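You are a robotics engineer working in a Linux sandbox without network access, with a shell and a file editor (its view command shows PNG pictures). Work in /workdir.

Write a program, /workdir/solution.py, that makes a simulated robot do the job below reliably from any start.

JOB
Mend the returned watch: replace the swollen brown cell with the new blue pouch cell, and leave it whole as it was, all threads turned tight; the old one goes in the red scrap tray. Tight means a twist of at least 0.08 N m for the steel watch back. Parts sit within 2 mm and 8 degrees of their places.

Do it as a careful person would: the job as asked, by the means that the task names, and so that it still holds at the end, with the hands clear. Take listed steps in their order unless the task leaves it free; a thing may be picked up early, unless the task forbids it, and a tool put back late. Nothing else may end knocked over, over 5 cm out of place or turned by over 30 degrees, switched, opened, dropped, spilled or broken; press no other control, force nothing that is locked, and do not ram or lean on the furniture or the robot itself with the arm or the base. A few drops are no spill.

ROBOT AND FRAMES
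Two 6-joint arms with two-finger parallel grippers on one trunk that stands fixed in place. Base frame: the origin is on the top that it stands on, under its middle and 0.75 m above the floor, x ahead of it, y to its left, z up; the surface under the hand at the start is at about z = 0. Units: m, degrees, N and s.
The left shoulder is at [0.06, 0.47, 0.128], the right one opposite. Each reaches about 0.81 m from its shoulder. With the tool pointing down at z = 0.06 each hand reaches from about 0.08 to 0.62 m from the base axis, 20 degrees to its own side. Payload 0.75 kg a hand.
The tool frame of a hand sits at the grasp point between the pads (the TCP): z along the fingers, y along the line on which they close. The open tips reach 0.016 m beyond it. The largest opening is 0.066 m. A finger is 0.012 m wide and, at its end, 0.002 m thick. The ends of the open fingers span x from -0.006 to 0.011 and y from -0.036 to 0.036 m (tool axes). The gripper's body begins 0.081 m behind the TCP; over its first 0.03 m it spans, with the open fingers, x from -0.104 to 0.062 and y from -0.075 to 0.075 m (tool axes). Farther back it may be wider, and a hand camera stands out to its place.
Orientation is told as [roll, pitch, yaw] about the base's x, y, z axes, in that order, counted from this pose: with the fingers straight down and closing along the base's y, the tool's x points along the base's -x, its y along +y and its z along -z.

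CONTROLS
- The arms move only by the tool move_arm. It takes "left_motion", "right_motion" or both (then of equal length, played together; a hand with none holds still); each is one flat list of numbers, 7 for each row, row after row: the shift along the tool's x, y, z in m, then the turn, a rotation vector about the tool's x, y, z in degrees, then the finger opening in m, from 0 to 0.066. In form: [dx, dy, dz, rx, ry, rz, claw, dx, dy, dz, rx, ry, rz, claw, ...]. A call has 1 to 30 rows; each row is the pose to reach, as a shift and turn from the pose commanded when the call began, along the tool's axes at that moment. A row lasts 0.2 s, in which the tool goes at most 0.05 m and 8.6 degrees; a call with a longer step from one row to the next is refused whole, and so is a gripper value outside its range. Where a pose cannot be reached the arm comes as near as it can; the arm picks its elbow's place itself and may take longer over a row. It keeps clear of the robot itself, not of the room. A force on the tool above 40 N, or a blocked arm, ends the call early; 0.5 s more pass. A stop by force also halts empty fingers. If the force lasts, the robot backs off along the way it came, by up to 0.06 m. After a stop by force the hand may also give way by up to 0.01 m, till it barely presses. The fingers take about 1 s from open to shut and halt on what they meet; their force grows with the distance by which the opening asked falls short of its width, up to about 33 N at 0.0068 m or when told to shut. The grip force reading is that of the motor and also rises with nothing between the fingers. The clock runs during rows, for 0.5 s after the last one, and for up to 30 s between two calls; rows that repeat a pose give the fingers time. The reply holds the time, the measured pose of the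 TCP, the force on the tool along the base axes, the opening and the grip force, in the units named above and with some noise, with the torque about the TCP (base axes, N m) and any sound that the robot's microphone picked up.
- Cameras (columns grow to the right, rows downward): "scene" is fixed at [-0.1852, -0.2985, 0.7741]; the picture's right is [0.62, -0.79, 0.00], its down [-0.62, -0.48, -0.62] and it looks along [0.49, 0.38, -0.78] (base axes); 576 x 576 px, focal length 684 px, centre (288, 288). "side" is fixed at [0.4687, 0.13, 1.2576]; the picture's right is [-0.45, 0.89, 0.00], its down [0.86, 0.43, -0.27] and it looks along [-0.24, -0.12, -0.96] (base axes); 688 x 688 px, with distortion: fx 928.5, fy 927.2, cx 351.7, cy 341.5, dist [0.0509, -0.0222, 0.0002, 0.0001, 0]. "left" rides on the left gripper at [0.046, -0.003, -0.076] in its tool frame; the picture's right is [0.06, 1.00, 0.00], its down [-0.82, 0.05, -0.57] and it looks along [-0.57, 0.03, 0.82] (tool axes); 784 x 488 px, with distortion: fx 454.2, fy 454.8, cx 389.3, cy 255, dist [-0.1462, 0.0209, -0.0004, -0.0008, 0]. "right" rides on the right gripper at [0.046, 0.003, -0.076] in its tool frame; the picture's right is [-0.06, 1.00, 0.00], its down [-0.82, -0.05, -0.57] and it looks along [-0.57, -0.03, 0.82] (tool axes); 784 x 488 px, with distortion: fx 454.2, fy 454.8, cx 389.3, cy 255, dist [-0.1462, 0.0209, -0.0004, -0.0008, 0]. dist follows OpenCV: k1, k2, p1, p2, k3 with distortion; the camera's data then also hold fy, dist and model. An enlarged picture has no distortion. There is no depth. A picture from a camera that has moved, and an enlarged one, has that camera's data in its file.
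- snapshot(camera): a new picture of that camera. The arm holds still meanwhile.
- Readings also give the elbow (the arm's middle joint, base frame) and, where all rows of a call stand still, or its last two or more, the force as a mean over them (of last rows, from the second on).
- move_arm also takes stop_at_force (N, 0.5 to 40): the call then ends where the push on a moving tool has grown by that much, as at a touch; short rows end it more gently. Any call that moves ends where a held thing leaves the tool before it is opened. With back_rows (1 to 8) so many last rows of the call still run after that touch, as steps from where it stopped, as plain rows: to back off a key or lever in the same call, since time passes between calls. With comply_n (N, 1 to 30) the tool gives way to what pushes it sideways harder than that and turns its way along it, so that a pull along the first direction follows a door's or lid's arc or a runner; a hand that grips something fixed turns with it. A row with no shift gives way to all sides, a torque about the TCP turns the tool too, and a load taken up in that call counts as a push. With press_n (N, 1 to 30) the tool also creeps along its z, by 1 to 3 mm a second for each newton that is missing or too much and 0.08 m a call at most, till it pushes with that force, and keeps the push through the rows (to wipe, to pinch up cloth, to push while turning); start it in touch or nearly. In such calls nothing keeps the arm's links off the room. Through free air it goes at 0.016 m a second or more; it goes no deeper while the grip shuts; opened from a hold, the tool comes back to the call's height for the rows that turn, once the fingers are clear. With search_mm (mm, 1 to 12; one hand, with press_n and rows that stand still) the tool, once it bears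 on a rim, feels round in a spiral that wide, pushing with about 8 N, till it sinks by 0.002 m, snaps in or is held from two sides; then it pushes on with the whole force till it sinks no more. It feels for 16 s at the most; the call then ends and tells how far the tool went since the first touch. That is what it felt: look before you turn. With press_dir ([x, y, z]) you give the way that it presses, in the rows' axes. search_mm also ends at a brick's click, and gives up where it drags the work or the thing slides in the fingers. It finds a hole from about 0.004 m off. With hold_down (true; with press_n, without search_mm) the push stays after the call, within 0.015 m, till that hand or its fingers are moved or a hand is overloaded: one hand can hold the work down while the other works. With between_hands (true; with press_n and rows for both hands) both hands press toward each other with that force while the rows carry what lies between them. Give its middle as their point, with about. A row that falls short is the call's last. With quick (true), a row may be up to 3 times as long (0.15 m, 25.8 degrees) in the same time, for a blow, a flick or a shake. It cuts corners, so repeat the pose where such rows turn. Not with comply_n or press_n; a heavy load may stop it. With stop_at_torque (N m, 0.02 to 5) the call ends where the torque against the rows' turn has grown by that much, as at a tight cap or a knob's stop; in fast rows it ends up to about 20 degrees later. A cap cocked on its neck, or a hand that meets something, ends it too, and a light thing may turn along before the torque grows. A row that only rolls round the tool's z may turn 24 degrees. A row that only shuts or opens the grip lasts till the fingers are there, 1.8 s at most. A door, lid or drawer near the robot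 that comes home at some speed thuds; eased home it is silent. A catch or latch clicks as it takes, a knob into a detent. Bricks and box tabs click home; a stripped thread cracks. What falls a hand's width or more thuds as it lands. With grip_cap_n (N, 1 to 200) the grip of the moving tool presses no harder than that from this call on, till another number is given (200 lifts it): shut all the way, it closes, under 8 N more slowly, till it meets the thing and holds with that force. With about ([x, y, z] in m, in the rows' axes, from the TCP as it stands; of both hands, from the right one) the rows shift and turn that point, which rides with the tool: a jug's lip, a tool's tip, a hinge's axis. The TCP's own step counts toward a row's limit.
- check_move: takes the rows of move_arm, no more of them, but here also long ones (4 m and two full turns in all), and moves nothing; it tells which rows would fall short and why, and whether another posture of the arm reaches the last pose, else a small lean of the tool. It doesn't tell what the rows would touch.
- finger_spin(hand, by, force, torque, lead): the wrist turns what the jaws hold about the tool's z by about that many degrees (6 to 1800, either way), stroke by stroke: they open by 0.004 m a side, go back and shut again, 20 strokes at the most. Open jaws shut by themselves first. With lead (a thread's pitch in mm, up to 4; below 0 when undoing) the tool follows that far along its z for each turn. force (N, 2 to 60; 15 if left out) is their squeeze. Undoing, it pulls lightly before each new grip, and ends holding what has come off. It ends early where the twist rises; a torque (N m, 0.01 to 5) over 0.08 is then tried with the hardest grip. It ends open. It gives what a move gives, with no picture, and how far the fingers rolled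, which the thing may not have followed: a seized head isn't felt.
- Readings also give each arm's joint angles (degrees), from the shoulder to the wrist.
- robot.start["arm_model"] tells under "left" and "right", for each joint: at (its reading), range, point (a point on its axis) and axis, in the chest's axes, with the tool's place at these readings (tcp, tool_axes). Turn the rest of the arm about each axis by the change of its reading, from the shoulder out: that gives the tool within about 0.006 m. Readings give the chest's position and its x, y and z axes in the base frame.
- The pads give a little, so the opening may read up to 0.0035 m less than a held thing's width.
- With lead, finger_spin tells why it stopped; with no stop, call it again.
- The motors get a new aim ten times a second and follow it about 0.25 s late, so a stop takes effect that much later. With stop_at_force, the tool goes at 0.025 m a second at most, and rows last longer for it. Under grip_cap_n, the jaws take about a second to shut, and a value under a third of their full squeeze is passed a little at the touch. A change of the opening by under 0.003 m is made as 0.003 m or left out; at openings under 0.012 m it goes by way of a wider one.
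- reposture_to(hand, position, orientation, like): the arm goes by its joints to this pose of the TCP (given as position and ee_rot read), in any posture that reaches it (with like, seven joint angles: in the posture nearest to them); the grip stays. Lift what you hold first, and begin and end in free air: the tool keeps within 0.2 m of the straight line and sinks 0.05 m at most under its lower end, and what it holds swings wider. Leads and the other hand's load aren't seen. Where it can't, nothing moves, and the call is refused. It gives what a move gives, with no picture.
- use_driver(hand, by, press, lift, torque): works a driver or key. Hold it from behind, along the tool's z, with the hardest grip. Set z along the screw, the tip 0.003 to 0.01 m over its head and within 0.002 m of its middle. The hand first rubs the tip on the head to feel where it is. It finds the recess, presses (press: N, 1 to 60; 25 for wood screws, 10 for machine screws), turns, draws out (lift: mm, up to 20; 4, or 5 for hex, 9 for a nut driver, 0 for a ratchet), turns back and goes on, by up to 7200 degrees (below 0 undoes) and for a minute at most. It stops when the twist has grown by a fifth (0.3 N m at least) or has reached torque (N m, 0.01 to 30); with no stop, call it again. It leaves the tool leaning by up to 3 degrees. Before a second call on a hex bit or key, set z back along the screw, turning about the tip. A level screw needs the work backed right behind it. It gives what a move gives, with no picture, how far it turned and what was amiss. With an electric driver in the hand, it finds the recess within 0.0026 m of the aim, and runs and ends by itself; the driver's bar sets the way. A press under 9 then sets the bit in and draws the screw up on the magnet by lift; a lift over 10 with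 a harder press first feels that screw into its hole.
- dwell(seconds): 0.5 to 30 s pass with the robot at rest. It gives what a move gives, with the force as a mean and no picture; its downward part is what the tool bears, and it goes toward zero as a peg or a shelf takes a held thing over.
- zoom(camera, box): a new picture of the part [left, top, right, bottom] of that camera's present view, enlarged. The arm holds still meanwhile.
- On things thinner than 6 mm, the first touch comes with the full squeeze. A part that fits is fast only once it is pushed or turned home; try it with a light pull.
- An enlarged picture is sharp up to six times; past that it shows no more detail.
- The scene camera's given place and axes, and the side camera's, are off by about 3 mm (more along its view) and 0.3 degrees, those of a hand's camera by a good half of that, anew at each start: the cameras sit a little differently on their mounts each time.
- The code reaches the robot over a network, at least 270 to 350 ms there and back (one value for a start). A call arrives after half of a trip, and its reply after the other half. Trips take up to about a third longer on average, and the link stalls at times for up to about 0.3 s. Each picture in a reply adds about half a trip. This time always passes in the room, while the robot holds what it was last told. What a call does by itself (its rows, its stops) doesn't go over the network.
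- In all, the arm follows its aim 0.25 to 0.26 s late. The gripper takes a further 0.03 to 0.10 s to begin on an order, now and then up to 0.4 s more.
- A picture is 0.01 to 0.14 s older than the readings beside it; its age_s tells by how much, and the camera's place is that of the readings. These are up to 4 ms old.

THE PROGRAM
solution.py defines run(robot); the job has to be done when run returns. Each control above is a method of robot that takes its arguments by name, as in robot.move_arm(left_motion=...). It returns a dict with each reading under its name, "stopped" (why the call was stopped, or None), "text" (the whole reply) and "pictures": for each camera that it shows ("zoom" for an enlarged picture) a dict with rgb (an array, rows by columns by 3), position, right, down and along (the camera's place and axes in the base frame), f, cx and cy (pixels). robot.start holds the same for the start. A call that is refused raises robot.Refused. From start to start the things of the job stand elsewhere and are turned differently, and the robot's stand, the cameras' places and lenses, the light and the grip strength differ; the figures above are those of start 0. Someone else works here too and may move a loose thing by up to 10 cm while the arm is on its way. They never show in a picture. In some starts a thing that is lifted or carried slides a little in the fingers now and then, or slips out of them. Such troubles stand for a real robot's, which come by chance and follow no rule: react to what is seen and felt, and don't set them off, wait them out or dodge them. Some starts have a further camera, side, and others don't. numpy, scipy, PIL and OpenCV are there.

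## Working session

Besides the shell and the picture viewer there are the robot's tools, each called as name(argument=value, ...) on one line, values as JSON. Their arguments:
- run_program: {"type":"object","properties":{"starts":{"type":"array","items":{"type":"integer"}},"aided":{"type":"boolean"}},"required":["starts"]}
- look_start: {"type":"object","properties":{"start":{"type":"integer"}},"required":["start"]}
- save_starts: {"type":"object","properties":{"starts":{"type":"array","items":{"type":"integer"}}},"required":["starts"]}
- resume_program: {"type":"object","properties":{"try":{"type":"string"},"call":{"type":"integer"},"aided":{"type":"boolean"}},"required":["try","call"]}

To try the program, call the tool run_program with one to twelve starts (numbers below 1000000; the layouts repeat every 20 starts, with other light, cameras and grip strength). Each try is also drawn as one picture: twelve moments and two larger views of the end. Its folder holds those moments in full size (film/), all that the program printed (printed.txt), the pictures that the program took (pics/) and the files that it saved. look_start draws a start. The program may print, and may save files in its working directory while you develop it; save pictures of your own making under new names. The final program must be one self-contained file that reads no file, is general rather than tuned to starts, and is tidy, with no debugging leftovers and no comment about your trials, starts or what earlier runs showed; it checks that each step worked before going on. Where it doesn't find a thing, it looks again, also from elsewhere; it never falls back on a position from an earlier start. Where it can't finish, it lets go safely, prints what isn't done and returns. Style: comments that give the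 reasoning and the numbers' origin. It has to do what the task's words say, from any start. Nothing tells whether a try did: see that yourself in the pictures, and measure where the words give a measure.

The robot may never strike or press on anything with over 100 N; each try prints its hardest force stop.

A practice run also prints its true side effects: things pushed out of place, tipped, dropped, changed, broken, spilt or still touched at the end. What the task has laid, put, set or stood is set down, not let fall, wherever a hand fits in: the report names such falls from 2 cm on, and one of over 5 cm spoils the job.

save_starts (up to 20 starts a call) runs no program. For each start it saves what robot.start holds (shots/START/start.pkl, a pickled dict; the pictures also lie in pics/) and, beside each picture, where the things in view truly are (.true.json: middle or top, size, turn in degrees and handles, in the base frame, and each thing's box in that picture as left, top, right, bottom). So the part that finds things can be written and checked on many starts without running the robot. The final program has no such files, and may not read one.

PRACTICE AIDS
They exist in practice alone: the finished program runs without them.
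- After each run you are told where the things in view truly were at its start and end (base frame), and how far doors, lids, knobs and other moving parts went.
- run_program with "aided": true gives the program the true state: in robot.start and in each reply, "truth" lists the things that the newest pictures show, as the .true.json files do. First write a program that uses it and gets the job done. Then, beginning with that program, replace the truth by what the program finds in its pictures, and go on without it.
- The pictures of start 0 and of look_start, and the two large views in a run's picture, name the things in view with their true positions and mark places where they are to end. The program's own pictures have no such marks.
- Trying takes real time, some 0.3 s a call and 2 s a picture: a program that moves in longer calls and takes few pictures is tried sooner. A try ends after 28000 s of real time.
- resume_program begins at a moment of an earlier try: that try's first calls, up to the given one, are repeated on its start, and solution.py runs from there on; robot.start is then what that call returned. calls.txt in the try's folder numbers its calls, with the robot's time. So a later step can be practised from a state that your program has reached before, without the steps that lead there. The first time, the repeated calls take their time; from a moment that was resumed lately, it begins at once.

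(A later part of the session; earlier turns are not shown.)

```bash
cd /workdir && sed -n 835,1230p solution.py
```

```text
    with None, the bench."""

    def __init__(self, name, model, period):
        self.name, self.model, self.period = name, model, period  # it looks alike every `period`
        self.on, self.local = None, None

    @property
    def T(self):
        return self.local if self.on is None else self.on.T @ self.local

    def lies(self, on, T):
        self.on, self.local = on, T if on is None else inv(on.T) @ T

    def named_alike(self, T):
        """A new pose of it, with its ends named as near as can be to how they were."""
        return T @ flat(yaw=180 * round(wrapped(yaw_of(self.T) - yaw_of(T)) / 180))

    def turns(self, about=None):
        """The turns to try in a picture: a few about the expected one, or all there are."""
        yaws = range(-about, about + 1, 6) if about else range(-self.period, 0, 6)
        return [flat(yaw=yaw) for yaw in (yaws if self.period else [0])]

    def solids(self, frame=np.eye(4)):
        return [apply(inv(frame) @ self.T, solid) for solid in self.model.solids]


class Part(Thing):
    """A piece of the watch.
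    seat: height of its foot in the watch.  catch: how far above that it meets its guides.
    perch: how far above it the part stays till it is pressed or screwed home.
    tips: height of the fingertips over its foot.  yaws: of the hand against the part.
    spare: by how much the fingers open wider than it.  force: of the grip.
    stray: the model to search for it with.  tumbles: it can come to lie on any side."""

    def __init__(self, name, model, stray, period, *, seat, catch, tips, yaws, spare, force,
                 perch=0.0, tumbles=False):
        super().__init__(name, model, period)
        self.stray, self.tumbles = stray, tumbles
        self.seat, self.catch, self.perch = flat(z=seat), catch, perch
        self.tips, self.yaws, self.spare, self.force = tips, yaws, spare, force
        self.corners = np.vstack(model.solids)
        self.middle = flat(z=(self.corners[:, 2].min() + self.corners[:, 2].max()) / 2)
        self.width, self.opening = 0.0, OPEN  # as of the latest grip
        self.lost = False  # from a mishap till it is in the fingers or in its place again

    @property
    def tumbled(self):
        return self.tumbles and tilt_of(self.T) > 50

    def span(self, grip):
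        """Its width between the fingers of that grip; solids are 0.3 mm too large all round."""
        return np.ptp(self.corners @ grip[:3, 1]) - 0.6

    def lose(self):
        self.lies(None, self.T)
        self.lost = True

    def postures(self):
        """The turns for the ways it may lie after a fall; on a rib it leans by up to 45 degrees."""
        yaws = range(0, 180, 12 if self.period else 30)
        slopes = (0, -22, 22) if self.period else [0]
        rolls = range(0, 360, 30) if self.tumbles else (0, -22, 22, -44, 44)
        return [self.middle @ flat(yaw=yaw) @ pose(turn=(0, slope, 0)) @ pose(turn=(roll, 0, 0)) @ inv(self.middle)
                for yaw, slope, roll in itertools.product(yaws, slopes, rolls)]


RIB = 12.0  # the ribs' top
TRAY_FLOOR = 4.0
THREAD_START = 20.9  # the back's foot there
STROKE = (-30.0, 90.0)  # the hand's headings at the ends of a stroke on the back


class Job:
    def __init__(self, robot):
        self.link = Link(robot)
        self.right, self.left = Hand(self.link, 'right'), Hand(self.link, 'left')
        self.working = None  # the one hand that is over the bench
        self.watch = Thing('watch', holder_model(shut=True), 180)
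        self.rest = Thing('parts rest', rest_model(), 180)
        self.tray = Thing('scrap tray', tray_model(), 180)
        # The cells are taken by their long sides, between the corner guides; the coil across
        # the clip, where the fingers have room; the clip by its ends, hard enough to pull it.
        cell = dict(seat=21.43, catch=2.0, yaws=(180, 0), spare=8, force=8)
        self.old = Part('swollen cell', cell_model(False), stray_cell_model(False), 180, tips=0.8, **cell)
        self.new = Part('new cell', cell_model(True), stray_cell_model(True), 180, tips=1.3, **cell)
        self.clip = Part('clip', clip_model(), stray_clip_model(), 180, seat=21.43, catch=5.0, perch=1.35,
                         tips=3.0, yaws=(90, -90), spare=8, force=200, tumbles=True)
        self.coil = Part('coil', coil_model(), coil_model(), 0, seat=27.9, catch=2.6,
                         tips=-0.7, yaws=(180, 0), spare=10, force=8)
        self.back = Part('back', back_model(), stray_back_model(), 0, seat=19.3, catch=5.3, perch=2.4,
                         tips=6.1, yaws=(90, -90), spare=12, force=20)
        self.sites = [self.rest, self.watch, self.tray]
        self.parts = [self.old, self.new, self.clip, self.coil, self.back]
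        self.shut_height, self.strokes, self.failures = None, 0, 0

    # -------- seeing

    def sight(self, hand, site, view, reach, first=False):
        """Fit the site in this view, and with it level the hand.  Tells whether it is there."""
        model = site.model.under([s for p in self.parts if p.on is site for s in p.solids(site.T)])
        view.hidden = view.fingers | view.cover([s for p in self.parts if p.on is hand for s in p.solids(view.pose)])
        X = inv(view.pose) @ site.T
        fits = []
        if not first:
            fits += locate(view, model, [X], min(reach, 10), [flat()], (3, 3, 3, 0.6, 0.6, 1.5))
        if first or reach > 10 and fits[0].share < 0.8:
            # Before a hand has seen anything it may be 10 mm and 6 degrees off.
            doubt = (10, 10, 10, 4, 4, 5) if first else (5, 5, 4, 1, 1, 4)
            guesses = [X @ flat(z=lift) for lift in (-7, 0, 7)]
            fits += locate(view, model, guesses, reach, site.turns(18), doubt)
        view.hidden = view.fingers
        fit = max(fits, key=lambda fit: fit.merit)
        if fit.share < 0.65 or fit.count < 25:
            return False
        site.local = hand.level_by(view, fit.X)
        return True

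    def spot(self, view, part, reach, about=6):
        """The part's pose in this view, near where it is thought to be; or None."""
        under = flat(*part.T[:3, 3])
        turns = [turn @ inv(under) @ part.T for turn in part.turns(about)]
        doubt = (3, 3, 3, 4, 4, 6 if part.period else 0.01)
        if part.tumbled:
            self.hide_outlines(view, part)
        guesses = [inv(view.pose) @ above(under, lift) for lift in ((-10, 0, 10) if reach > 20 else [0])]
        model = part.stray if part.tumbled else part.model
        # The search is drawn to strong edges, and the part's own may be faint.
        fits = [refine(view, model, inv(view.pose) @ part.T, doubt, 6)]
        fit = max(fits + locate(view, model, guesses, reach, turns, doubt), key=lambda fit: fit.merit)
        # Between two white faces an edge may not show at all.
        sound = fit.share > 0.72 and fit.count > 80 if part.tumbled else fit.sound
        return view.pose @ fit.X if sound else None

    def arrive(self, hand, site):
        """From travelling height, make sure of a site; someone may have moved it."""
        view = hand.picture()
        if not self.sight(hand, site, view, 70):
            print(f'the {site.name} is not where it was')
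            self.find_site(hand, site)
            raise Trouble(f'the {site.name} has been found again')
        return view

    def look(self, hand, site, part):
        """One close picture of a part and of the site under it."""
        view = hand.picture(part.T[:3, 3], 90 if site is self.tray else 0.6 * site.model.radius if site else 45)
        if site and not self.sight(hand, site, view, 5):
            self.arrive(hand, site)
            view = hand.picture()
        T = self.spot(view, part, 7 if site else 22)  # with no site to go by, the arm's errors count
        if T is None and part.on is hand:  # it may have slid far round in the fingers
            T = self.spot(view, part, 15, 18)
        if T is None:
            if part.on is not hand:
                part.lose()
            raise Trouble(f'the {part.name} is not where it should be')
        if part.on is hand:
            part.local = inv(hand.corrected(view.read)) @ T
        else:
            part.lies(site, T)

    def suggestions(self, site):
        """Where the fixed cameras see the site within the arms' reach, the best first."""
        found = []
        for camera in {'scene', 'side'} & set(self.link.robot.start['pictures']):
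            view = self.link.picture(camera)
            tiles = [inv(view.pose) @ flat(x, y) for x in (80, 280) for y in (-300, -100, 100, 300)]
            fit = locate(view, site.model, tiles, 100, site.turns(), (5, 5, 3, 0.5, 0.5, 5))[0]
            if fit.share > 0.45:
                found.append((fit.share, view.pose @ fit.X))
        for _, T in sorted(found, key=lambda hit: -hit[0]):
            yield flat(*T[:2, 3], 0, yaw_of(T))

    def overlook(self, hand, x, y, height):
        """Put the hand where its camera has that point just ahead of the fingertips: before
        it, or beside it where that would be too near the shoulder."""
        yaw = hand.bearing(flat(x, y))
        if norm((x, y) - hand.shoulder[:2]) < 260 + 0.3 * height:
            yaw += 90 * np.sign(hand.shoulder[1])
        for back in 0.3 * height, 0.3 * height + 40, 0.3 * height + 80:
            goal = hand.clear(flat(x, y, 0, yaw) @ tips_at(-back, 0, height, 0))
            if hand.strain(goal) < np.inf:
                hand.cross(goal, height)
                return True
        return False

    def guesses(self, hand, site):
        """Where to try for a site: where it was, where the fixed cameras see it, the same with
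        the arm out of their way, and where the hand sees it along the middle of the bench."""
        if site.local is not None:
            yield site.T
        yield from self.suggestions(site)
        if hand.held:
            hand.cross(tips_at(*self.watch.T[:2, 3], 0, heading(hand.T)))
        else:
            self.park(hand)
        yield from self.suggestions(site)
        for y in np.sign(hand.shoulder[1]) * np.array([250, 120, -10]):
            if self.overlook(hand, 160, y, CRUISE if hand.held else 200):
                view = hand.picture()
                tiles = [inv(view.pose) @ flat(x, y) for x in (70, 250)]
                fit = locate(view, site.model, tiles, 100, site.turns(), (10, 10, 10, 4, 4, 5))[0]
                if fit.share > 0.45:
                    T = view.pose @ fit.X
                    yield flat(*T[:2, 3], 0, yaw_of(T))

    def find_site(self, hand, site):
        for guess in self.guesses(hand, site):
            site.local = guess if site.local is None else site.named_alike(guess)
            if self.overlook(hand, *guess[:2, 3], CRUISE if hand.held else 120):
                if not hand.knows_fingers and hand.opening > OPEN - 1:
                    hand.find_fingers()
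                if self.sight(hand, site, hand.picture(), 50, first=True):
                    return
        raise Stuck(f'the {site.name} is not to be seen')

    def others(self, part, frame=np.eye(4)):
        """The solids of everything on the bench but that part."""
        return [s for thing in self.sites + self.parts if thing is not part for s in thing.solids(frame)]

    def hide_outlines(self, view, part):
        """A tumbled clip may have any straight edges, so keep it off those of the other things."""
        known = view.cover(self.others(part, view.pose))
        band = np.ones((5 + int(view.focal[0] / 200),) * 2)  # their 2 px rims and about a mm
        view.hidden = view.fingers | (known != cv2.erode(known, band))

    def site_under(self, T):
        for site, size in (self.watch, (42, 42)), (self.rest, (85, 45)), (self.tray, (65, 50)):
            if (np.abs(apply(inv(site.T), T[:3, 3])[:2]) < size).all():
                return site
        return None

    def patches(self, view, part, x, y):
        """Places round (x, y), the nearest first, with a patch that is neither bench nor the
        rest's plate nor a known thing; and the bench's warmth.  Measured against that, shade
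        is up to 0.3 warmer, white is 0.3 to 0.5 colder and the plate more than 1.2."""
        view.hidden = view.fingers | (view.cover(self.others(part, view.pose)) > 1)  # 1 is the plate
        top = view.overhead(inv(view.pose) @ flat(x, y), 8, 300, 0.5)
        warm, free = top.planes[WARM], top.hidden == 0
        bench = np.percentile(warm[free & (warm > -0.4)], 60)
        odd = np.uint8(free & ((warm > bench + 0.4) | (warm < bench - 0.2) & (warm > bench - 0.9)))
        odd = cv2.morphologyEx(odd, cv2.MORPH_OPEN, np.ones((4, 4)))  # drops the seams of colours
        _, labels, sizes, middles = cv2.connectedComponentsWithStats(cv2.dilate(odd, np.ones((17, 17))))
        areas = np.bincount(labels[odd > 0], minlength=len(sizes)) / 4
        offsets = (middles[(areas > 15) & (sizes[:, 2:4].max(1) < 140)] - 300) * (0.5, -0.5)
        return [(x + dx, y + dy, 5) for dx, dy in sorted(offsets, key=norm)], bench

    def sighting(self, hand, part, place, reach, bench):
        """The share and pose of the best match of a part that lies anyhow near the place."""
        def likely(fit):
            if not part.tumbles:
                return fit.sound
            # The clip's edges may run either way, so much else fits them: it must be white too.
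            inside = [(x, y, 5.8) for x in np.linspace(-13, 13, 9) for y in (-4, 0, 4)]
            u, v = np.clip(view.pixels(apply(fit.X, inside)), 0, view.size - 1).round().astype(int).T
            white = (np.abs(view.planes[WARM][v, u] - bench + 0.45) < 0.35) & (view.planes[LIGHT][v, u] > 55)
            return ((white & (view.fingers[v, u] == 0)).mean() > 0.8
                    and self.room([apply(view.pose @ fit.X, (0, 0, 6.4))], part) > -2.5)

        view = hand.picture(place, part.model.radius + reach + 8)
        if part.tumbles:
            self.hide_outlines(view, part)
        else:  # the parts on the rest look too much like each other
            view.hidden = view.fingers | view.cover([s for other in self.parts if other is not part
                                                     and other.on is self.rest for s in other.solids(view.pose)])
        fits = locate(view, part.stray, [inv(view.pose) @ flat(*place)], reach,
                      part.postures(), (5, 5, 6, 10, 10, 8), 30)
        return max(((fit.share, view.pose @ fit.X) for fit in fits if fit.count > 80 and likely(fit)),
                   key=lambda hit: hit[0], default=(0, None))

    def find_part(self, part):
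        """Search round where a part was last seen, then along the row of sites and before it."""
        for x, y in part.T[:2, 3] + list(itertools.product((0, -90), (0, -60, 60, -140, 140))):
            hand = self.use(self.left if y > 90 else self.right)
            hand.rise_to(CRUISE)
            hand.grip(OPEN)
            if norm((x, y)) < 110 or not self.overlook(hand, x, y, 90):  # keep off the mast
                continue
            view = hand.picture()
            self.sight(hand, min(self.sites, key=lambda site: norm(site.T[:2, 3] - (x, y))), view, 20)
            places, bench = self.patches(view, part, x, y)
            # On top of a known thing it makes no patch.
            for place, reach in [(place, 14) for place in places[:4]] + [((x, y, z), 30) for z in (22, 6)]:
                share, T = self.sighting(hand, part, place, reach, bench)
                if share > 0.6:
                    share, T = self.sighting(hand, part, (T @ part.middle)[:3, 3] - part.middle[:3, 3], 5, bench)
                if share > 0.78:  # ribs and rims that look like a part reach 0.7
                    part.lies(self.site_under(T), part.named_alike(T))
                    if part is self.new:
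                        self.read_label(hand)
                    return
        raise Stuck(f'the {part.name} is not to be seen')

    def find_new_cell(self, hand):
        """It lies on a rib.  One picture doesn't always show both ends of the rest."""
        for end in 0, -56, 56:
            if end:
                self.overlook(hand, *apply(self.rest.T, (end, 0, 0))[:2], 120)
            view = hand.picture(self.rest.T[:3, 3], 90)
            self.sight(hand, self.rest, view, 20)
            guesses = [inv(view.pose) @ self.rest.T @ flat(x, 0, RIB) for x in (-56, 0, 56)]
            fit = locate(view, self.new.model, guesses, 35, self.new.turns(), (3, 3, 1, 2, 2, 6))[0]
            if fit.sound:
                self.new.lies(self.rest, view.pose @ fit.X)
                return self.read_label(hand)
        self.new.local, self.new.lost = self.rest.T, True

    def read_label(self, hand):
        """Name the new cell's ends so that its print will read as the leaflet shows it: of the
        two lines of white print on the blue label, the longer one lies toward -y."""
        view = hand.picture(self.new.T[:3, 3], 20)
        T = self.spot(view, self.new, 5)
        if T is not None:
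            ends = np.array([(s * x, y, 5) for s in (1, -1) for x in np.linspace(3.6, 5.2, 9)
                             for y in np.linspace(-3.4, -1.0, 9)])
            whiteness = []
            for turn in 0, 180:
                u, v = view.pixels(apply(inv(view.pose) @ T @ flat(yaw=turn), ends)).round().astype(int).T
                whiteness.append(view.planes[LIGHT][v, u].mean())
            self.new.lies(self.new.on, T @ flat(yaw=180 * np.argmax(whiteness)))

    # -------- carrying

    def park(self, hand):
        """Out beside its own shoulder, clear of the bench, the cameras and the other hand."""
        hand.cross(tips_at(320, hand.shoulder[1], 0, 0), 200)

    def use(self, hand):
        if self.working not in (None, hand):
            self.park(self.working)
        self.working = hand
        return hand

    def grip_on(self, part, yaw, pitch=0.0):
        """The tool's pose in the part's frame.  The back is held on the wrist's own axis, so
        that a roll turns it in its thread."""
        tips = max(part.tips, 0.6) if part.lost else part.tips  # a stray may lie flat on the bench
        grip = tips_at(0, 0, tips + overhang(pitch), yaw, pitch)
        return grip @ flat(TIP[0]) if part is self.back else grip

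    def choose(self, part, goals):
        """A hand and a grip that reach both the part and one of the goals; pitching the hand
        outward lengthens its reach by 35 mm for each 10 degrees."""
        for pitch, hand in itertools.product((0, 10, 20), (self.right, self.left)):
            grips = [self.grip_on(part, yaw, pitch) for yaw in part.yaws]
            strains = [hand.strain(part.T @ grip) + min(hand.strain(goal @ grip) for goal in goals)
                       for grip in grips]
            if min(strains) < np.inf:
                return hand, grips[np.argmin(strains)]
        raise Stuck(f'no hand reaches the {part.name} and its place')

    def straddle(self, hand, part, grip):
        """Bring the open fingers round the part."""
        def goal(lift=0.0):
            T = part.T
            if tilt_of(T) < 4:  # it lies level; less than that is the fit's own error
                T = flat(*T[:3, 3], yaw_of(T))
            return above(T @ grip, lift)

        part.width = part.span(grip)
        part.opening = part.width + part.spare
        hand.cross(goal())
        if not part.on:  # while the fingers are still wide apart
            self.look(hand, None, part)
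        hand.grip(part.opening)
        if part.on:
            self.arrive(hand, part.on)
        hand.go(goal(14), ROUGH, 2)
        self.look(hand, part.on, part)
        hand.go(goal(6), ROUGH)
        self.look(hand, part.on, part)
        if not hand.go(goal(), ROUGH if part.lost else FINE, 5, free=False):
            raise Trouble(f'the fingers do not get round the {part.name}')

    def clasp(self, hand, part, force=None):
        hand.grip(0, force or part.force)
        if abs(hand.opening - part.width + 1) > 3:  # the pads give, so it reads up to 3.5 less
            hand.grip(part.opening)
            raise Trouble(f'the fingers have missed the {part.name}')
        part.lies(hand, part.T)
        hand.held, part.lost = part, False

    def pull(self, hand, lifts):
        """Lift what is held.  The arm is a spring of about 1.1 N/mm, so a part that sits tight
        is pulled the harder the higher the lift.  Tells whether it came."""
        start = hand.T
        for lift in lifts:
            hand.move(above(start, lift), 20, free=False)
            if hand.T[2, 3] > start[2, 3] + 5:
                return True
        hand.go(start, tries=3, free=False)
        return False

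    def take(self, part, goals):
        """Returns the hand that holds the part."""
        if isinstance(part.on, Hand):
            return part.on
```

```bash
cd /workdir && sed -n 1230,1590p solution.py
```

```text
            return part.on
        hand, grip = self.choose(part, goals)
        site = part.on
        self.straddle(self.use(hand), part, grip)
        self.clasp(hand, part)
        # The clip may take 25 N; on the back a hard pull would tear the case from its pins.
        if not self.pull(hand, (14,) if part is self.back else (14, 22, 29, 35)):
            part.lies(site, part.T)
            hand.release(part.opening)
            raise Trouble(f'the {part.name} does not come')
        return hand

    def lower(self, hand, part, site, spot):
        """Bring the held part down onto a spot of the site.  In the watch it is lined up just
        over its guides, and a picture must show it between them; else it goes up again."""
        def goal(lift):
            return above(site.T @ spot, lift) @ inv(part.local)

        hand.cross(goal(0))
        self.arrive(hand, site)
        if site is self.tray:  # its rim is out of sight from inside it, so feel for its floor
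            hand.move(goal(8), 40)
            return hand.move(goal(-3), 15, free=False)
        hand.go(goal(part.catch + 6), ROUGH, 3)
        self.look(hand, site, part)
        if site is not self.watch:
            return hand.go(goal(0.2), ROUGH, 3, free=False)
        for attempt in range(4):
            for _ in range(3):
                hand.go(goal(part.catch + 1.2))
                self.look(hand, site, part)
                if (np.abs(gap(hand.T, goal(part.catch + 1.2))) < 1.5 * FINE * (1, 1, 2, 1, 1, 1)).all():
                    break
            hand.go(goal(part.perch + 0.2), tries=3, free=False)
            self.look(hand, site, part)
            # If it has slid in the fingers these land first, and it must drop the last bit.
            if self.sits(part, site, above(spot, 0 if part is self.back else 0.7 * attempt)):
                return
            hand.move(above(hand.T, part.catch + 2), 15, free=False)
        raise Trouble(f'the {part.name} does not go in')

    def put(self, hand, part, site, spot):
        self.lower(hand, part, site, spot)
        part.lies(site, part.T)
        hand.release(part.opening)
        hand.move(above(hand.T, 10), 20)
        if site is self.tray:
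            hand.rise_to(CRUISE)
        self.look(hand, site, part)

    def sits(self, part, site, spot):
        T = inv(site.T) @ part.T
        off = gap(spot, T)
        if site is self.tray:  # anywhere on its floor
            return (np.abs(T[:2, 3]) < (55, 40)).all() and off[2] < 12
        if site is self.rest:
            return norm(off[:2]) < 4 and tilt_of(T) < 8
        turned = abs(wrapped(off[5], part.period)) if part.period else 0
        return norm(off[:2]) < 1.2 and off[2] < 1.2 + part.perch and turned < 4 and tilt_of(T) < 4

    def bring(self, part, site, spots):
        """Move a part to one of the spots of a site."""
        self.recover(part)
        if part.on is site and any(self.sits(part, site, spot) for spot in spots):
            return
        hand = self.take(part, [site.T @ spot for spot in spots])
        spot = min(spots, key=lambda spot: hand.strain(site.T @ spot @ inv(part.local)))
        self.put(hand, part, site, spot)
        if not self.sits(part, site, spot):
            raise Trouble(f'the {part.name} does not sit right')

    def lay_aside(self, part):
        """Onto free ribs of the rest: the back over two, the coil on one, and the clip astride
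        one, its bridge being 5 mm over its feet."""
        others = [p.local[:2, 3] for p in self.parts if p.on is self.rest and p is not part]
        places = [(x, y) for x in (0, 50, -50) for y in (22, -22)]
        if part is self.back:
            places = [(56, 0), (-56, 0), (0, 0)]
        x, y = max((p for p in places if all(norm(p - other) > 40 for other in others)),
                   key=lambda p: norm(apply(self.rest.T, (*p, 0)) - self.right.shoulder))
        z, yaw = RIB - 5 * (part is self.clip), 0 if part is self.coil else 90
        self.bring(part, self.rest, [flat(x, y, z, yaw + turn) for turn in (0, 180)])

    # -------- strayed parts

    def room(self, points, part):
        """How far the points stay from everything on the bench but that part."""
        hulls = [(cv2.convexHull(np.float32(s[:, :2])), s[:, 2].max()) for s in self.others(part)]
        return min(max(-cv2.pointPolygonTest(hull, (x, y), True), z - top)
                   for hull, top in hulls for x, y, z in points)

    def loose_grips(self, part, pitch=0.0):
        """Grips on a part that lies anyhow, the best first: with room for the fingers, closing
        nearly level, and as far as that allows deep, in the middle and across the usual sides."""
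        yaws = part.yaws[0] + np.arange(0, 360, 90 if part.period else 15)
        axes = [flat(yaw=yaw)[:3, 1] for yaw in yaws] + [(0, 0, 1), (0, 0, -1)]
        middle = (part.T @ part.middle)[:3, 3]
        under = middle[2] - apply(part.T, part.corners)[:, 2].min() - overhang(pitch)
        ranked = []
        for number, axis in enumerate(axes):
            x, y, z = part.T[:3, :3] @ axis
            slope = np.degrees(np.arcsin(np.clip(z, -1, 1)))
            frame = flat(*middle, np.degrees(np.arctan2(-x, y))) @ pose(turn=(slope, 0, 0))
            length = np.ptp(apply(inv(frame) @ part.T, part.corners)[:, 0]) * bool(part.period)
            for depth, aside in itertools.product((0.7, 0.3, -0.2), (0, -0.4, 0.4)):
                tool = frame @ tips_at(aside * length, 0, -depth * under, 0, pitch)
                grip = inv(part.T) @ tool
                # The open fingers' inner and outer sides at their ends, and outside 8 mm higher.
                inner = (part.span(grip) + part.spare) / 2
                fingers = [TIP + (along, s * (inner + out), -up) for s in (1, -1)
                           for along in (-5, 5) for out, up in ((-2, 1), (2, 1), (5, 8))]
                merit = min(self.room(apply(tool, fingers), part), 1) - abs(slope) / 10
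                merit += 0.5 * self.failures * np.random.random()  # so as not to repeat what failed
                if abs(slope) < 36:
                    ranked.append((merit + (number in (0, 2)) + depth - 3 * abs(aside), grip))
        return [grip for _, grip in sorted(ranked, key=lambda entry: -entry[0])]

    def bare_place(self, part):
        """Bench between the mast and the right arm's base, with room for the fingers and, on
        the robot's side, for the hand's body when that is pitched low.  The leaflet begins
        80 mm beyond the watch, and the bench ends 310 mm before it."""
        for x, y in itertools.product(self.watch.T[0, 3] - np.arange(100, 260, 10), (-230, -250, -210, -270)):
            if self.room([(x, y, -100)], part) > 48 and self.room([(x - 110, y, -100)], part) > 80:
                return flat(x, y)
        raise Stuck('there is no bare place on the bench')

    def set_down(self, hand, part, tool):
        """Lower the hand in that attitude till the part stops it, and let go."""
        hand.cross(tool)
        foot = apply(tool @ part.local, part.corners)[:, 2].min()
        for lift in range(12, -13, -3):
            hand.move(above(tool, lift - foot), 30 if lift == 12 else 10, free=lift > 6)
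            lag = hand.T[2, 3] - (tool[2, 3] + lift - foot)
            if lift < 6 and (lag > 2.5 or hand.value('contact_force')[2] > 14):  # friction gives up to 10
                break
        part.lose()
        hand.release(part.opening + 4)
        hand.rise_to(CRUISE)

    def shift(self, part):
        """Take a part that lies badly to bare bench, or the swollen cell straight to the tray.
        A tumbled clip is gripped there with the hand pitched in and let go with it pitched out.
        It needs 73 degrees to come onto its next face; 78 leave the hand's body 20 mm up."""
        place = self.tray.T if part is self.old else self.bare_place(part)
        lined_up = part.tumbled and not part.on and norm(gap(part.T, place)[:2]) < 60 and abs(part.T[1, 0]) > 0.9
        for grip, hand in itertools.product(self.loose_grips(part, -28 if lined_up else 0), (self.right, self.left)):
            if lined_up and abs(heading(part.T @ grip)) > 30:
                continue
            tipping = part.tumbled and abs(grip[0, 1]) > 0.9  # held by its ends
            tool = tips_at(*place[:2, 3], 0, 0 if tipping else -90 * np.sign(hand.shoulder[1]), 50 if tipping else 0)
            if hand.strain(part.T @ grip) < 135 and hand.strain(tool) < np.inf:
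                self.straddle(self.use(hand), part, grip)
                self.clasp(hand, part, 10)
                self.pull(hand, (14,))
                return self.set_down(hand, part, tool)
        raise Stuck(f'no hand reaches the {part.name}')

    def recover(self, part):
        """Find a part that has strayed, and see to it that it can be taken the usual way."""
        if not part.lost:
            return
        for _ in range(6):
            self.find_part(part)
            if self.sits(part, self.watch, part.seat):  # it may sit tight there
                part.lost, part.force = False, min(part.force + 4, 200)
                return
            if part is self.old and self.sits(part, self.tray, flat(z=TRAY_FLOOR)):
                return
            if tilt_of(part.T) < 12:
                off = wrapped(heading(self.loose_grips(part)[0]) - part.yaws[0], 180)
                if not part.period:  # a round part can be taken from any side
                    part.local = part.local @ flat(yaw=off)
                if not part.period or abs(off) < 45:
                    return
            self.shift(part)
        raise Stuck(f'the {part.name} does not come to lie right')

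    # -------- the steps

    def survey(self):
        for hand in self.left, self.right:
            hand.take_command()
            hand.move(flat(min(240 - hand.T[0, 3], 0)) @ hand.T)  # back from the leaflet
            self.park(hand)
            hand.find_fingers()
        self.find_site(self.use(self.left), self.tray)
        self.find_site(self.use(self.right), self.rest)
        self.find_new_cell(self.right)
        self.find_site(self.right, self.watch)
        for part in self.old, self.clip, self.coil, self.back:
            part.on, part.local = self.watch, part.seat
        self.watch.model = holder_model(shut=False)
        if self.new.lost:  # without it, the watch had better stay shut
            self.find_part(self.new)

    def over_back(self, yaw):
        return flat(*self.watch.T[:2, 3], self.back.seat[2, 3]) @ self.grip_on(self.back, yaw)

    def on_thread(self):
        return self.back.on is self.watch and self.sits(self.back, self.watch, self.back.seat)

    def take_back(self, hand, yaw):
        """Let go of the back, and grip it anew with the hand at that heading."""
        hand.release(self.back.opening)
        hand.roll(yaw - heading(hand.T), 8)
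        hand.go(self.over_back(yaw), FINE * (2, 2, 2, 1, 1, 4))
        hand.grip(0, self.back.force)

    def unscrew(self):
        hand, back = self.right, self.back
        self.recover(back)
        if not self.on_thread():
            return
        self.straddle(self.use(hand), back, self.grip_on(back, STROKE[0] - yaw_of(back.T)))
        if self.shut_height is None:
            self.shut_height = back.local[2, 3]
        if not self.strokes:
            hand.grip(0, 200)
            hand.roll(10, 2)  # this breaks it loose; so short a slip would do no harm
        while self.strokes < 10:
            if self.strokes >= 5:  # the thread is a turn and a half long
                self.clasp(hand, back)
                back.lies(hand, flat(*back.T[:2, 3], THREAD_START, heading(hand.T) - back.yaws[0]))
                if self.pull(hand, (14,)):
                    return
                back.lies(self.watch, back.T)
            if self.strokes:
                self.take_back(hand, STROKE[0])
            if hand.roll(STROKE[1] - heading(hand.T), 6, stop_at_torque=0.2):
                raise Trouble('the back sticks in its thread')
            self.strokes += 1
        raise Stuck('the back does not come off')

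    def press_clip(self):
        """Two fingertips, one on each side of the peg, push ever harder till it is home."""
        clip = self.clip
        self.bring(clip, self.watch, [clip.seat])
        hand = self.use(self.right)
        for depth in 10, 16, 22, 28, 28:
            bridge = flat(*clip.T[:3, 3], yaw_of(clip.T)) @ tips_at(0, 0, 6.42, 90)
            hand.grip(16)
            hand.go(above(bridge, 4), ROUGH)
            hand.go(above(bridge, 1.5))
            hand.move(above(bridge, -depth), 20, free=False)
            hand.send([hand.slack()])
            hand.move(above(bridge, 6), 20)
            hand.grip(clip.opening)
            self.look(hand, self.watch, clip)
            # It snaps as it takes.  Unheard, only the hardest push is trusted.
            snapped = self.link.heard and 'snap' in self.link.heard[-1]
            if clip.local[2, 3] < clip.seat[2, 3] + 0.8 and (snapped or depth == 28):
                return
        raise Trouble('the clip does not go home')

    def twist(self, hand):
        """The torque against turning clockwise, as a mean of three readings."""
        readings = []
        for _ in range(3):
            hand.send([hand.aim])
            readings.append(hand.value('ft_torque')[2])
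        return np.mean(readings)

    def screw_on(self):
        back = self.back
        self.recover(back)
        if self.on_thread():
            hand = self.use(self.right)
            self.straddle(hand, back, self.grip_on(back, STROKE[1] - yaw_of(back.T)))
            self.clasp(hand, back)
        else:
            hand = self.take(back, [self.watch.T @ back.seat @ flat(yaw=yaw) for yaw in (0, 180)])
            start = back.seat @ flat(yaw=STROKE[1] - heading(inv(back.local)) - yaw_of(self.watch.T))
            self.lower(hand, back, self.watch, start)
            hand.move(above(self.watch.T @ start, -1) @ inv(back.local), 10, free=False)
        back.lies(self.watch, self.watch.T @ back.seat)
        hand.held = None
        for _ in range(9):
            if hand.roll(STROKE[0] - STROKE[1], 4.2, stop_at_torque=0.12):
                break
            self.take_back(hand, STROKE[1])
        hand.release(back.opening)
        self.look(hand, self.watch, back)
        if abs(back.local[2, 3] - self.shut_height) > 0.5:
            raise Stuck('the back does not go down its thread')

    def tighten(self):
        hand, back = self.right, self.back
        hand.go(self.over_back(heading(hand.T)) @ flat(-TIP[0]), FINE * (2, 2, 2, 1, 1, 4))
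        hand.grip(0, 200)
        for _ in range(25):
            hand.send([hand.aim @ flat(TIP[0], yaw=0.8) @ flat(-TIP[0])] * 2)
            twist = self.twist(hand)
            if twist > 0.22:
                break
        hand.claw = back.opening
        hand.send([hand.aim])
        if twist <= 0.22:
            raise Trouble('the back does not get tight')
        print(f'the back is tight at {twist:.2f} N m')

    def steps(self):
        watch, tray = self.watch, self.tray
        return [
            ('find the watch, the rest and the tray', self.survey),
            ('unscrew the back', self.unscrew),
            ('lay the back aside', lambda: self.lay_aside(self.back)),
            ('take out the coil', lambda: self.lay_aside(self.coil)),
            ('take out the clip', lambda: self.lay_aside(self.clip)),
            ('put the swollen cell in the tray',
             lambda: self.bring(self.old, tray, [flat(z=TRAY_FLOOR, yaw=a) for a in (0, 90, 180, 270)])),
            ('put in the new cell', lambda: self.bring(self.new, watch, [self.new.seat])),
            ('put back the clip', self.press_clip),
            ('put back the coil', lambda: self.bring(self.coil, watch, [self.coil.seat])),
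            ('screw on the back', self.screw_on),
            ('tighten the back', self.tighten)]

    def persist(self, name, step):
        """Each step takes up from whatever state it finds, so it can simply be tried again."""
        for failures in range(10):
            self.failures = failures
            try:
                for hand in self.right, self.left:
                    if hand.claw == 0 and not hand.held:  # a failed try has left the fingers shut
                        hand.claw = min(hand.opening + 10, OPEN)
                        hand.send([hand.slack()] * 4)
                return step()
            except Trouble as why:
                print(f'{name}: {why}')
        raise Stuck('ten tries have failed')

    def withdraw(self):
        """Set down what is still held, and lift the hand clear."""
        hand = self.working or self.right
        if hand.held:
            self.set_down(hand, hand.held, tips_at(*self.bare_place(hand.held)[:2, 3], 0, heading(hand.T)))
        hand.release(min(hand.opening + 10, OPEN))
        hand.cross(hand.T, 120)

    def mend(self):
        steps = self.steps()
        for done, (name, step) in enumerate(steps):
            try:
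                self.persist(name, step)
            except Stuck as why:
                print(f'Giving up: {why}.  Not done: {"; ".join(name for name, _ in steps[done:])}.')
                break
        else:
            print('The watch is mended.')
        try:
            self.persist('withdraw', self.withdraw)
        except Stuck as why:
            print(f'The hand is not clear: {why}.')


def run(robot):
    Job(robot).mend()
```

View /workdir/runs/035_start705/film.png

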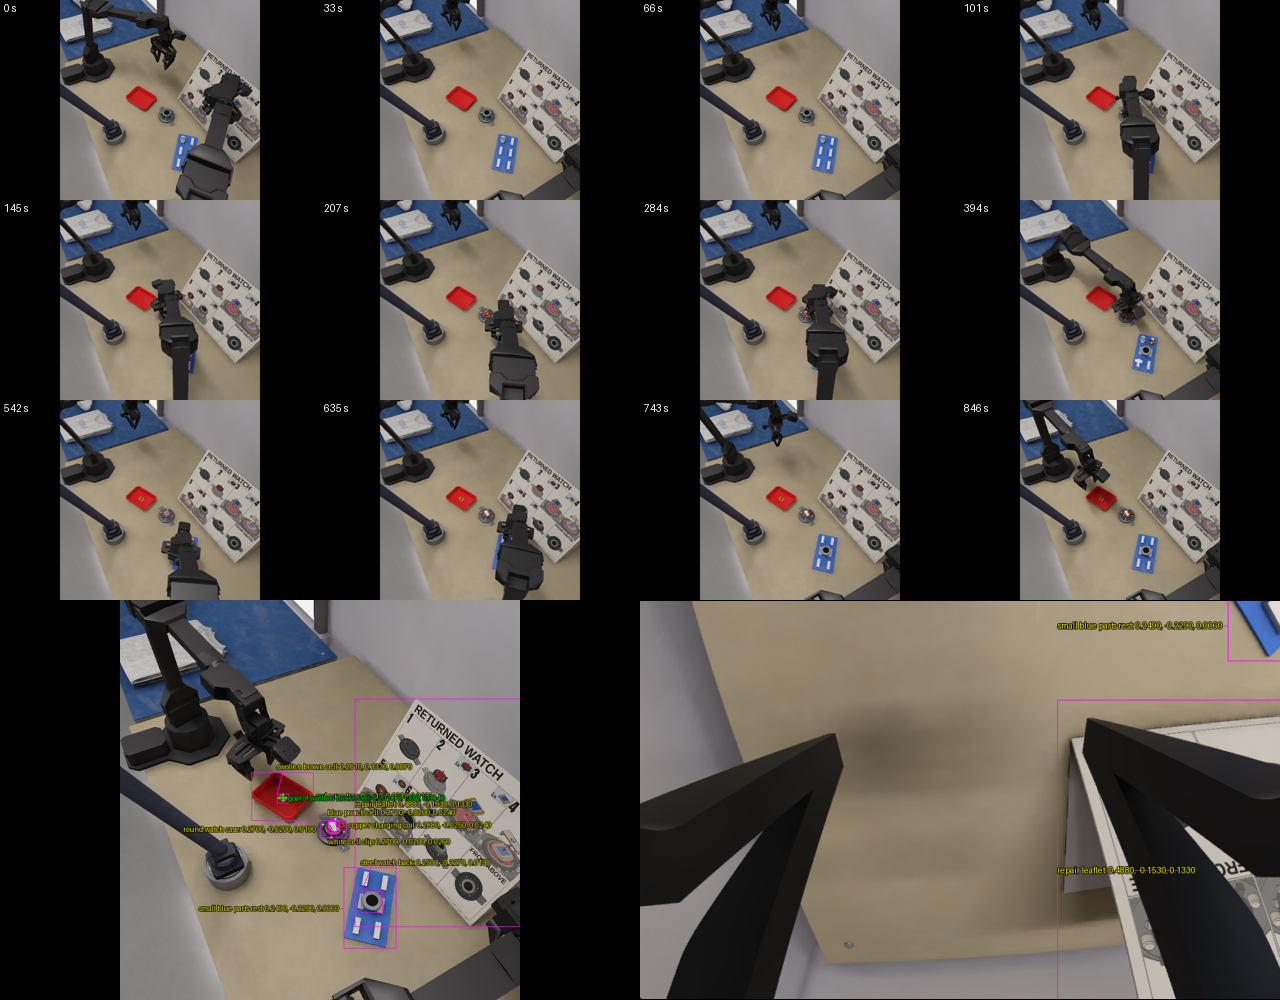

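```bash
cd /workdir && ls runs/035_start705/pics/*.png | tail -75 | xargs -n1 basename | tr '\n' ' '; echo; cat dev/mont.py; grep -n -i "left the tool\|heard" runs/035_start705/calls.txt | tail; tail -5 runs/035_start705/calls.txt | cut -c1-300; cat runs/035_start718/printed.txt
```

```text
149_zoom.png 158_right.png 161_zoom.png 165_zoom.png 179_right.png 181_zoom.png 189_zoom.png 197_right.png 200_zoom.png 203_zoom.png 218_right.png 221_zoom.png 228_zoom.png 251_left.png 254_zoom.png 260_zoom.png 272_left.png 280_zoom.png 301_right.png 304_zoom.png 309_zoom.png 324_right.png 327_zoom.png 337_zoom.png 339_zoom.png 343_zoom.png 352_right.png 355_zoom.png 359_zoom.png 373_right.png 377_zoom.png 387_zoom.png 392_zoom.png 396_zoom.png 414_zoom.png 421_right.png 424_zoom.png 427_zoom.png 446_right.png 447_zoom.png 448_zoom.png 449_zoom.png 454_right.png 455_zoom.png 456_zoom.png 457_zoom.png 462_right.png 463_zoom.png 464_zoom.png 470_right.png 471_zoom.png 472_zoom.png 473_zoom.png 491_left.png 492_zoom.png 493_zoom.png 513_right.png 514_zoom.png 515_zoom.png 516_zoom.png 520_right.png 521_zoom.png 522_zoom.png 523_zoom.png 529_right.png 530_zoom.png 531_zoom.png 532_zoom.png 539_right.png 540_zoom.png 541_zoom.png 560_left.png 561_zoom.png 562_zoom.png 563_zoom.png 
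import sys,pickle
from PIL import Image, ImageDraw
import numpy as np
def load(f):
    if f.endswith('.pkl'):
        o=pickle.load(open(f,'rb')); return Image.fromarray(o[0]['rgb'])
    return Image.open(f).convert('RGB')
def mont(fs,out='/workdir/v/a.png',cols=2,sc=1):
    ims=[load(f) if isinstance(f,str) else Image.fromarray(f) for f in fs]
    w=int(max(i.width for i in ims)*sc); h=int(max(i.height for i in ims)*sc)
    M=Image.new('RGB',(w*cols,h*((len(ims)+cols-1)//cols)))
    for k,i in enumerate(ims):
        i=i.resize((int(i.width*sc),int(i.height*sc)),Image.LANCZOS)
        if isinstance(fs[k],str): ImageDraw.Draw(i).text((3,3),'/'.join(fs[k].split('/')[-3:]),fill=(255,255,0))
        M.paste(i,(w*(k%cols),h*(k//cols)))
    M.save(out)
if __name__=='__main__':
    mont(sys.argv[3:],cols=int(sys.argv[1]),sc=float(sys.argv[2]))
510 839.9 s zoom
511 841.6 s move_arm
512 842.6 s move_arm
513 844.7 s move_arm
514 846.2 s move_arm
unscrew the back: the back has left the fingers
screw on the back: the back has left the fingers
the back is tight at 0.32 N m
The watch is mended.
```

View /workdir/runs/035_start718/film.png

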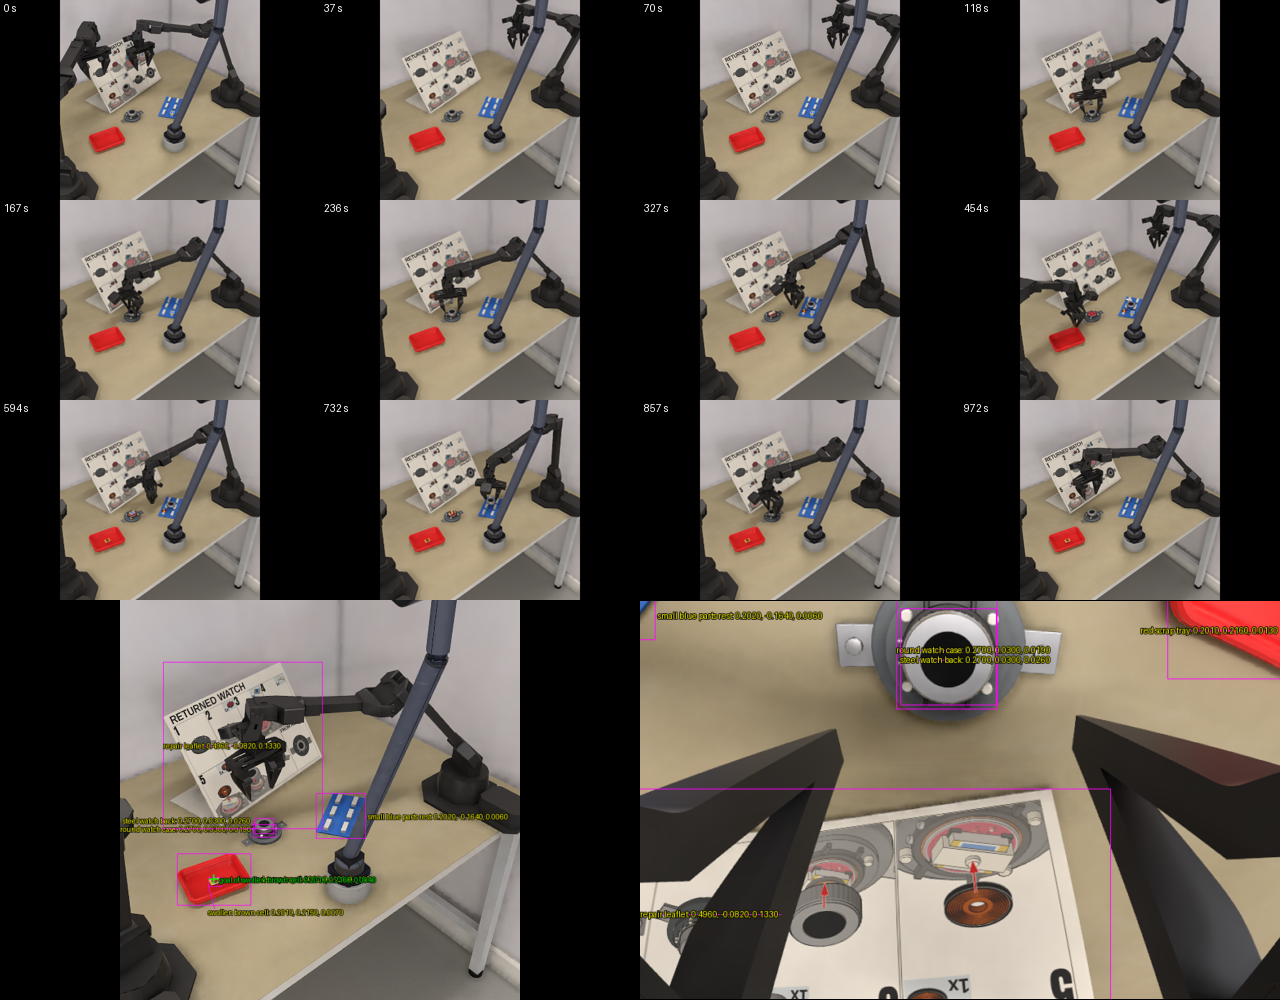

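```bash
cd /workdir && P=runs/035_start705/pics && python3 dev/mont.py 3 0.62 $P/421_right.png $P/427_zoom.png $P/446_right.png $P/447_zoom.png $P/448_zoom.png $P/449_zoom.png $P/455_zoom.png $P/456_zoom.png $P/464_zoom.png
```

```text
(no output)
```

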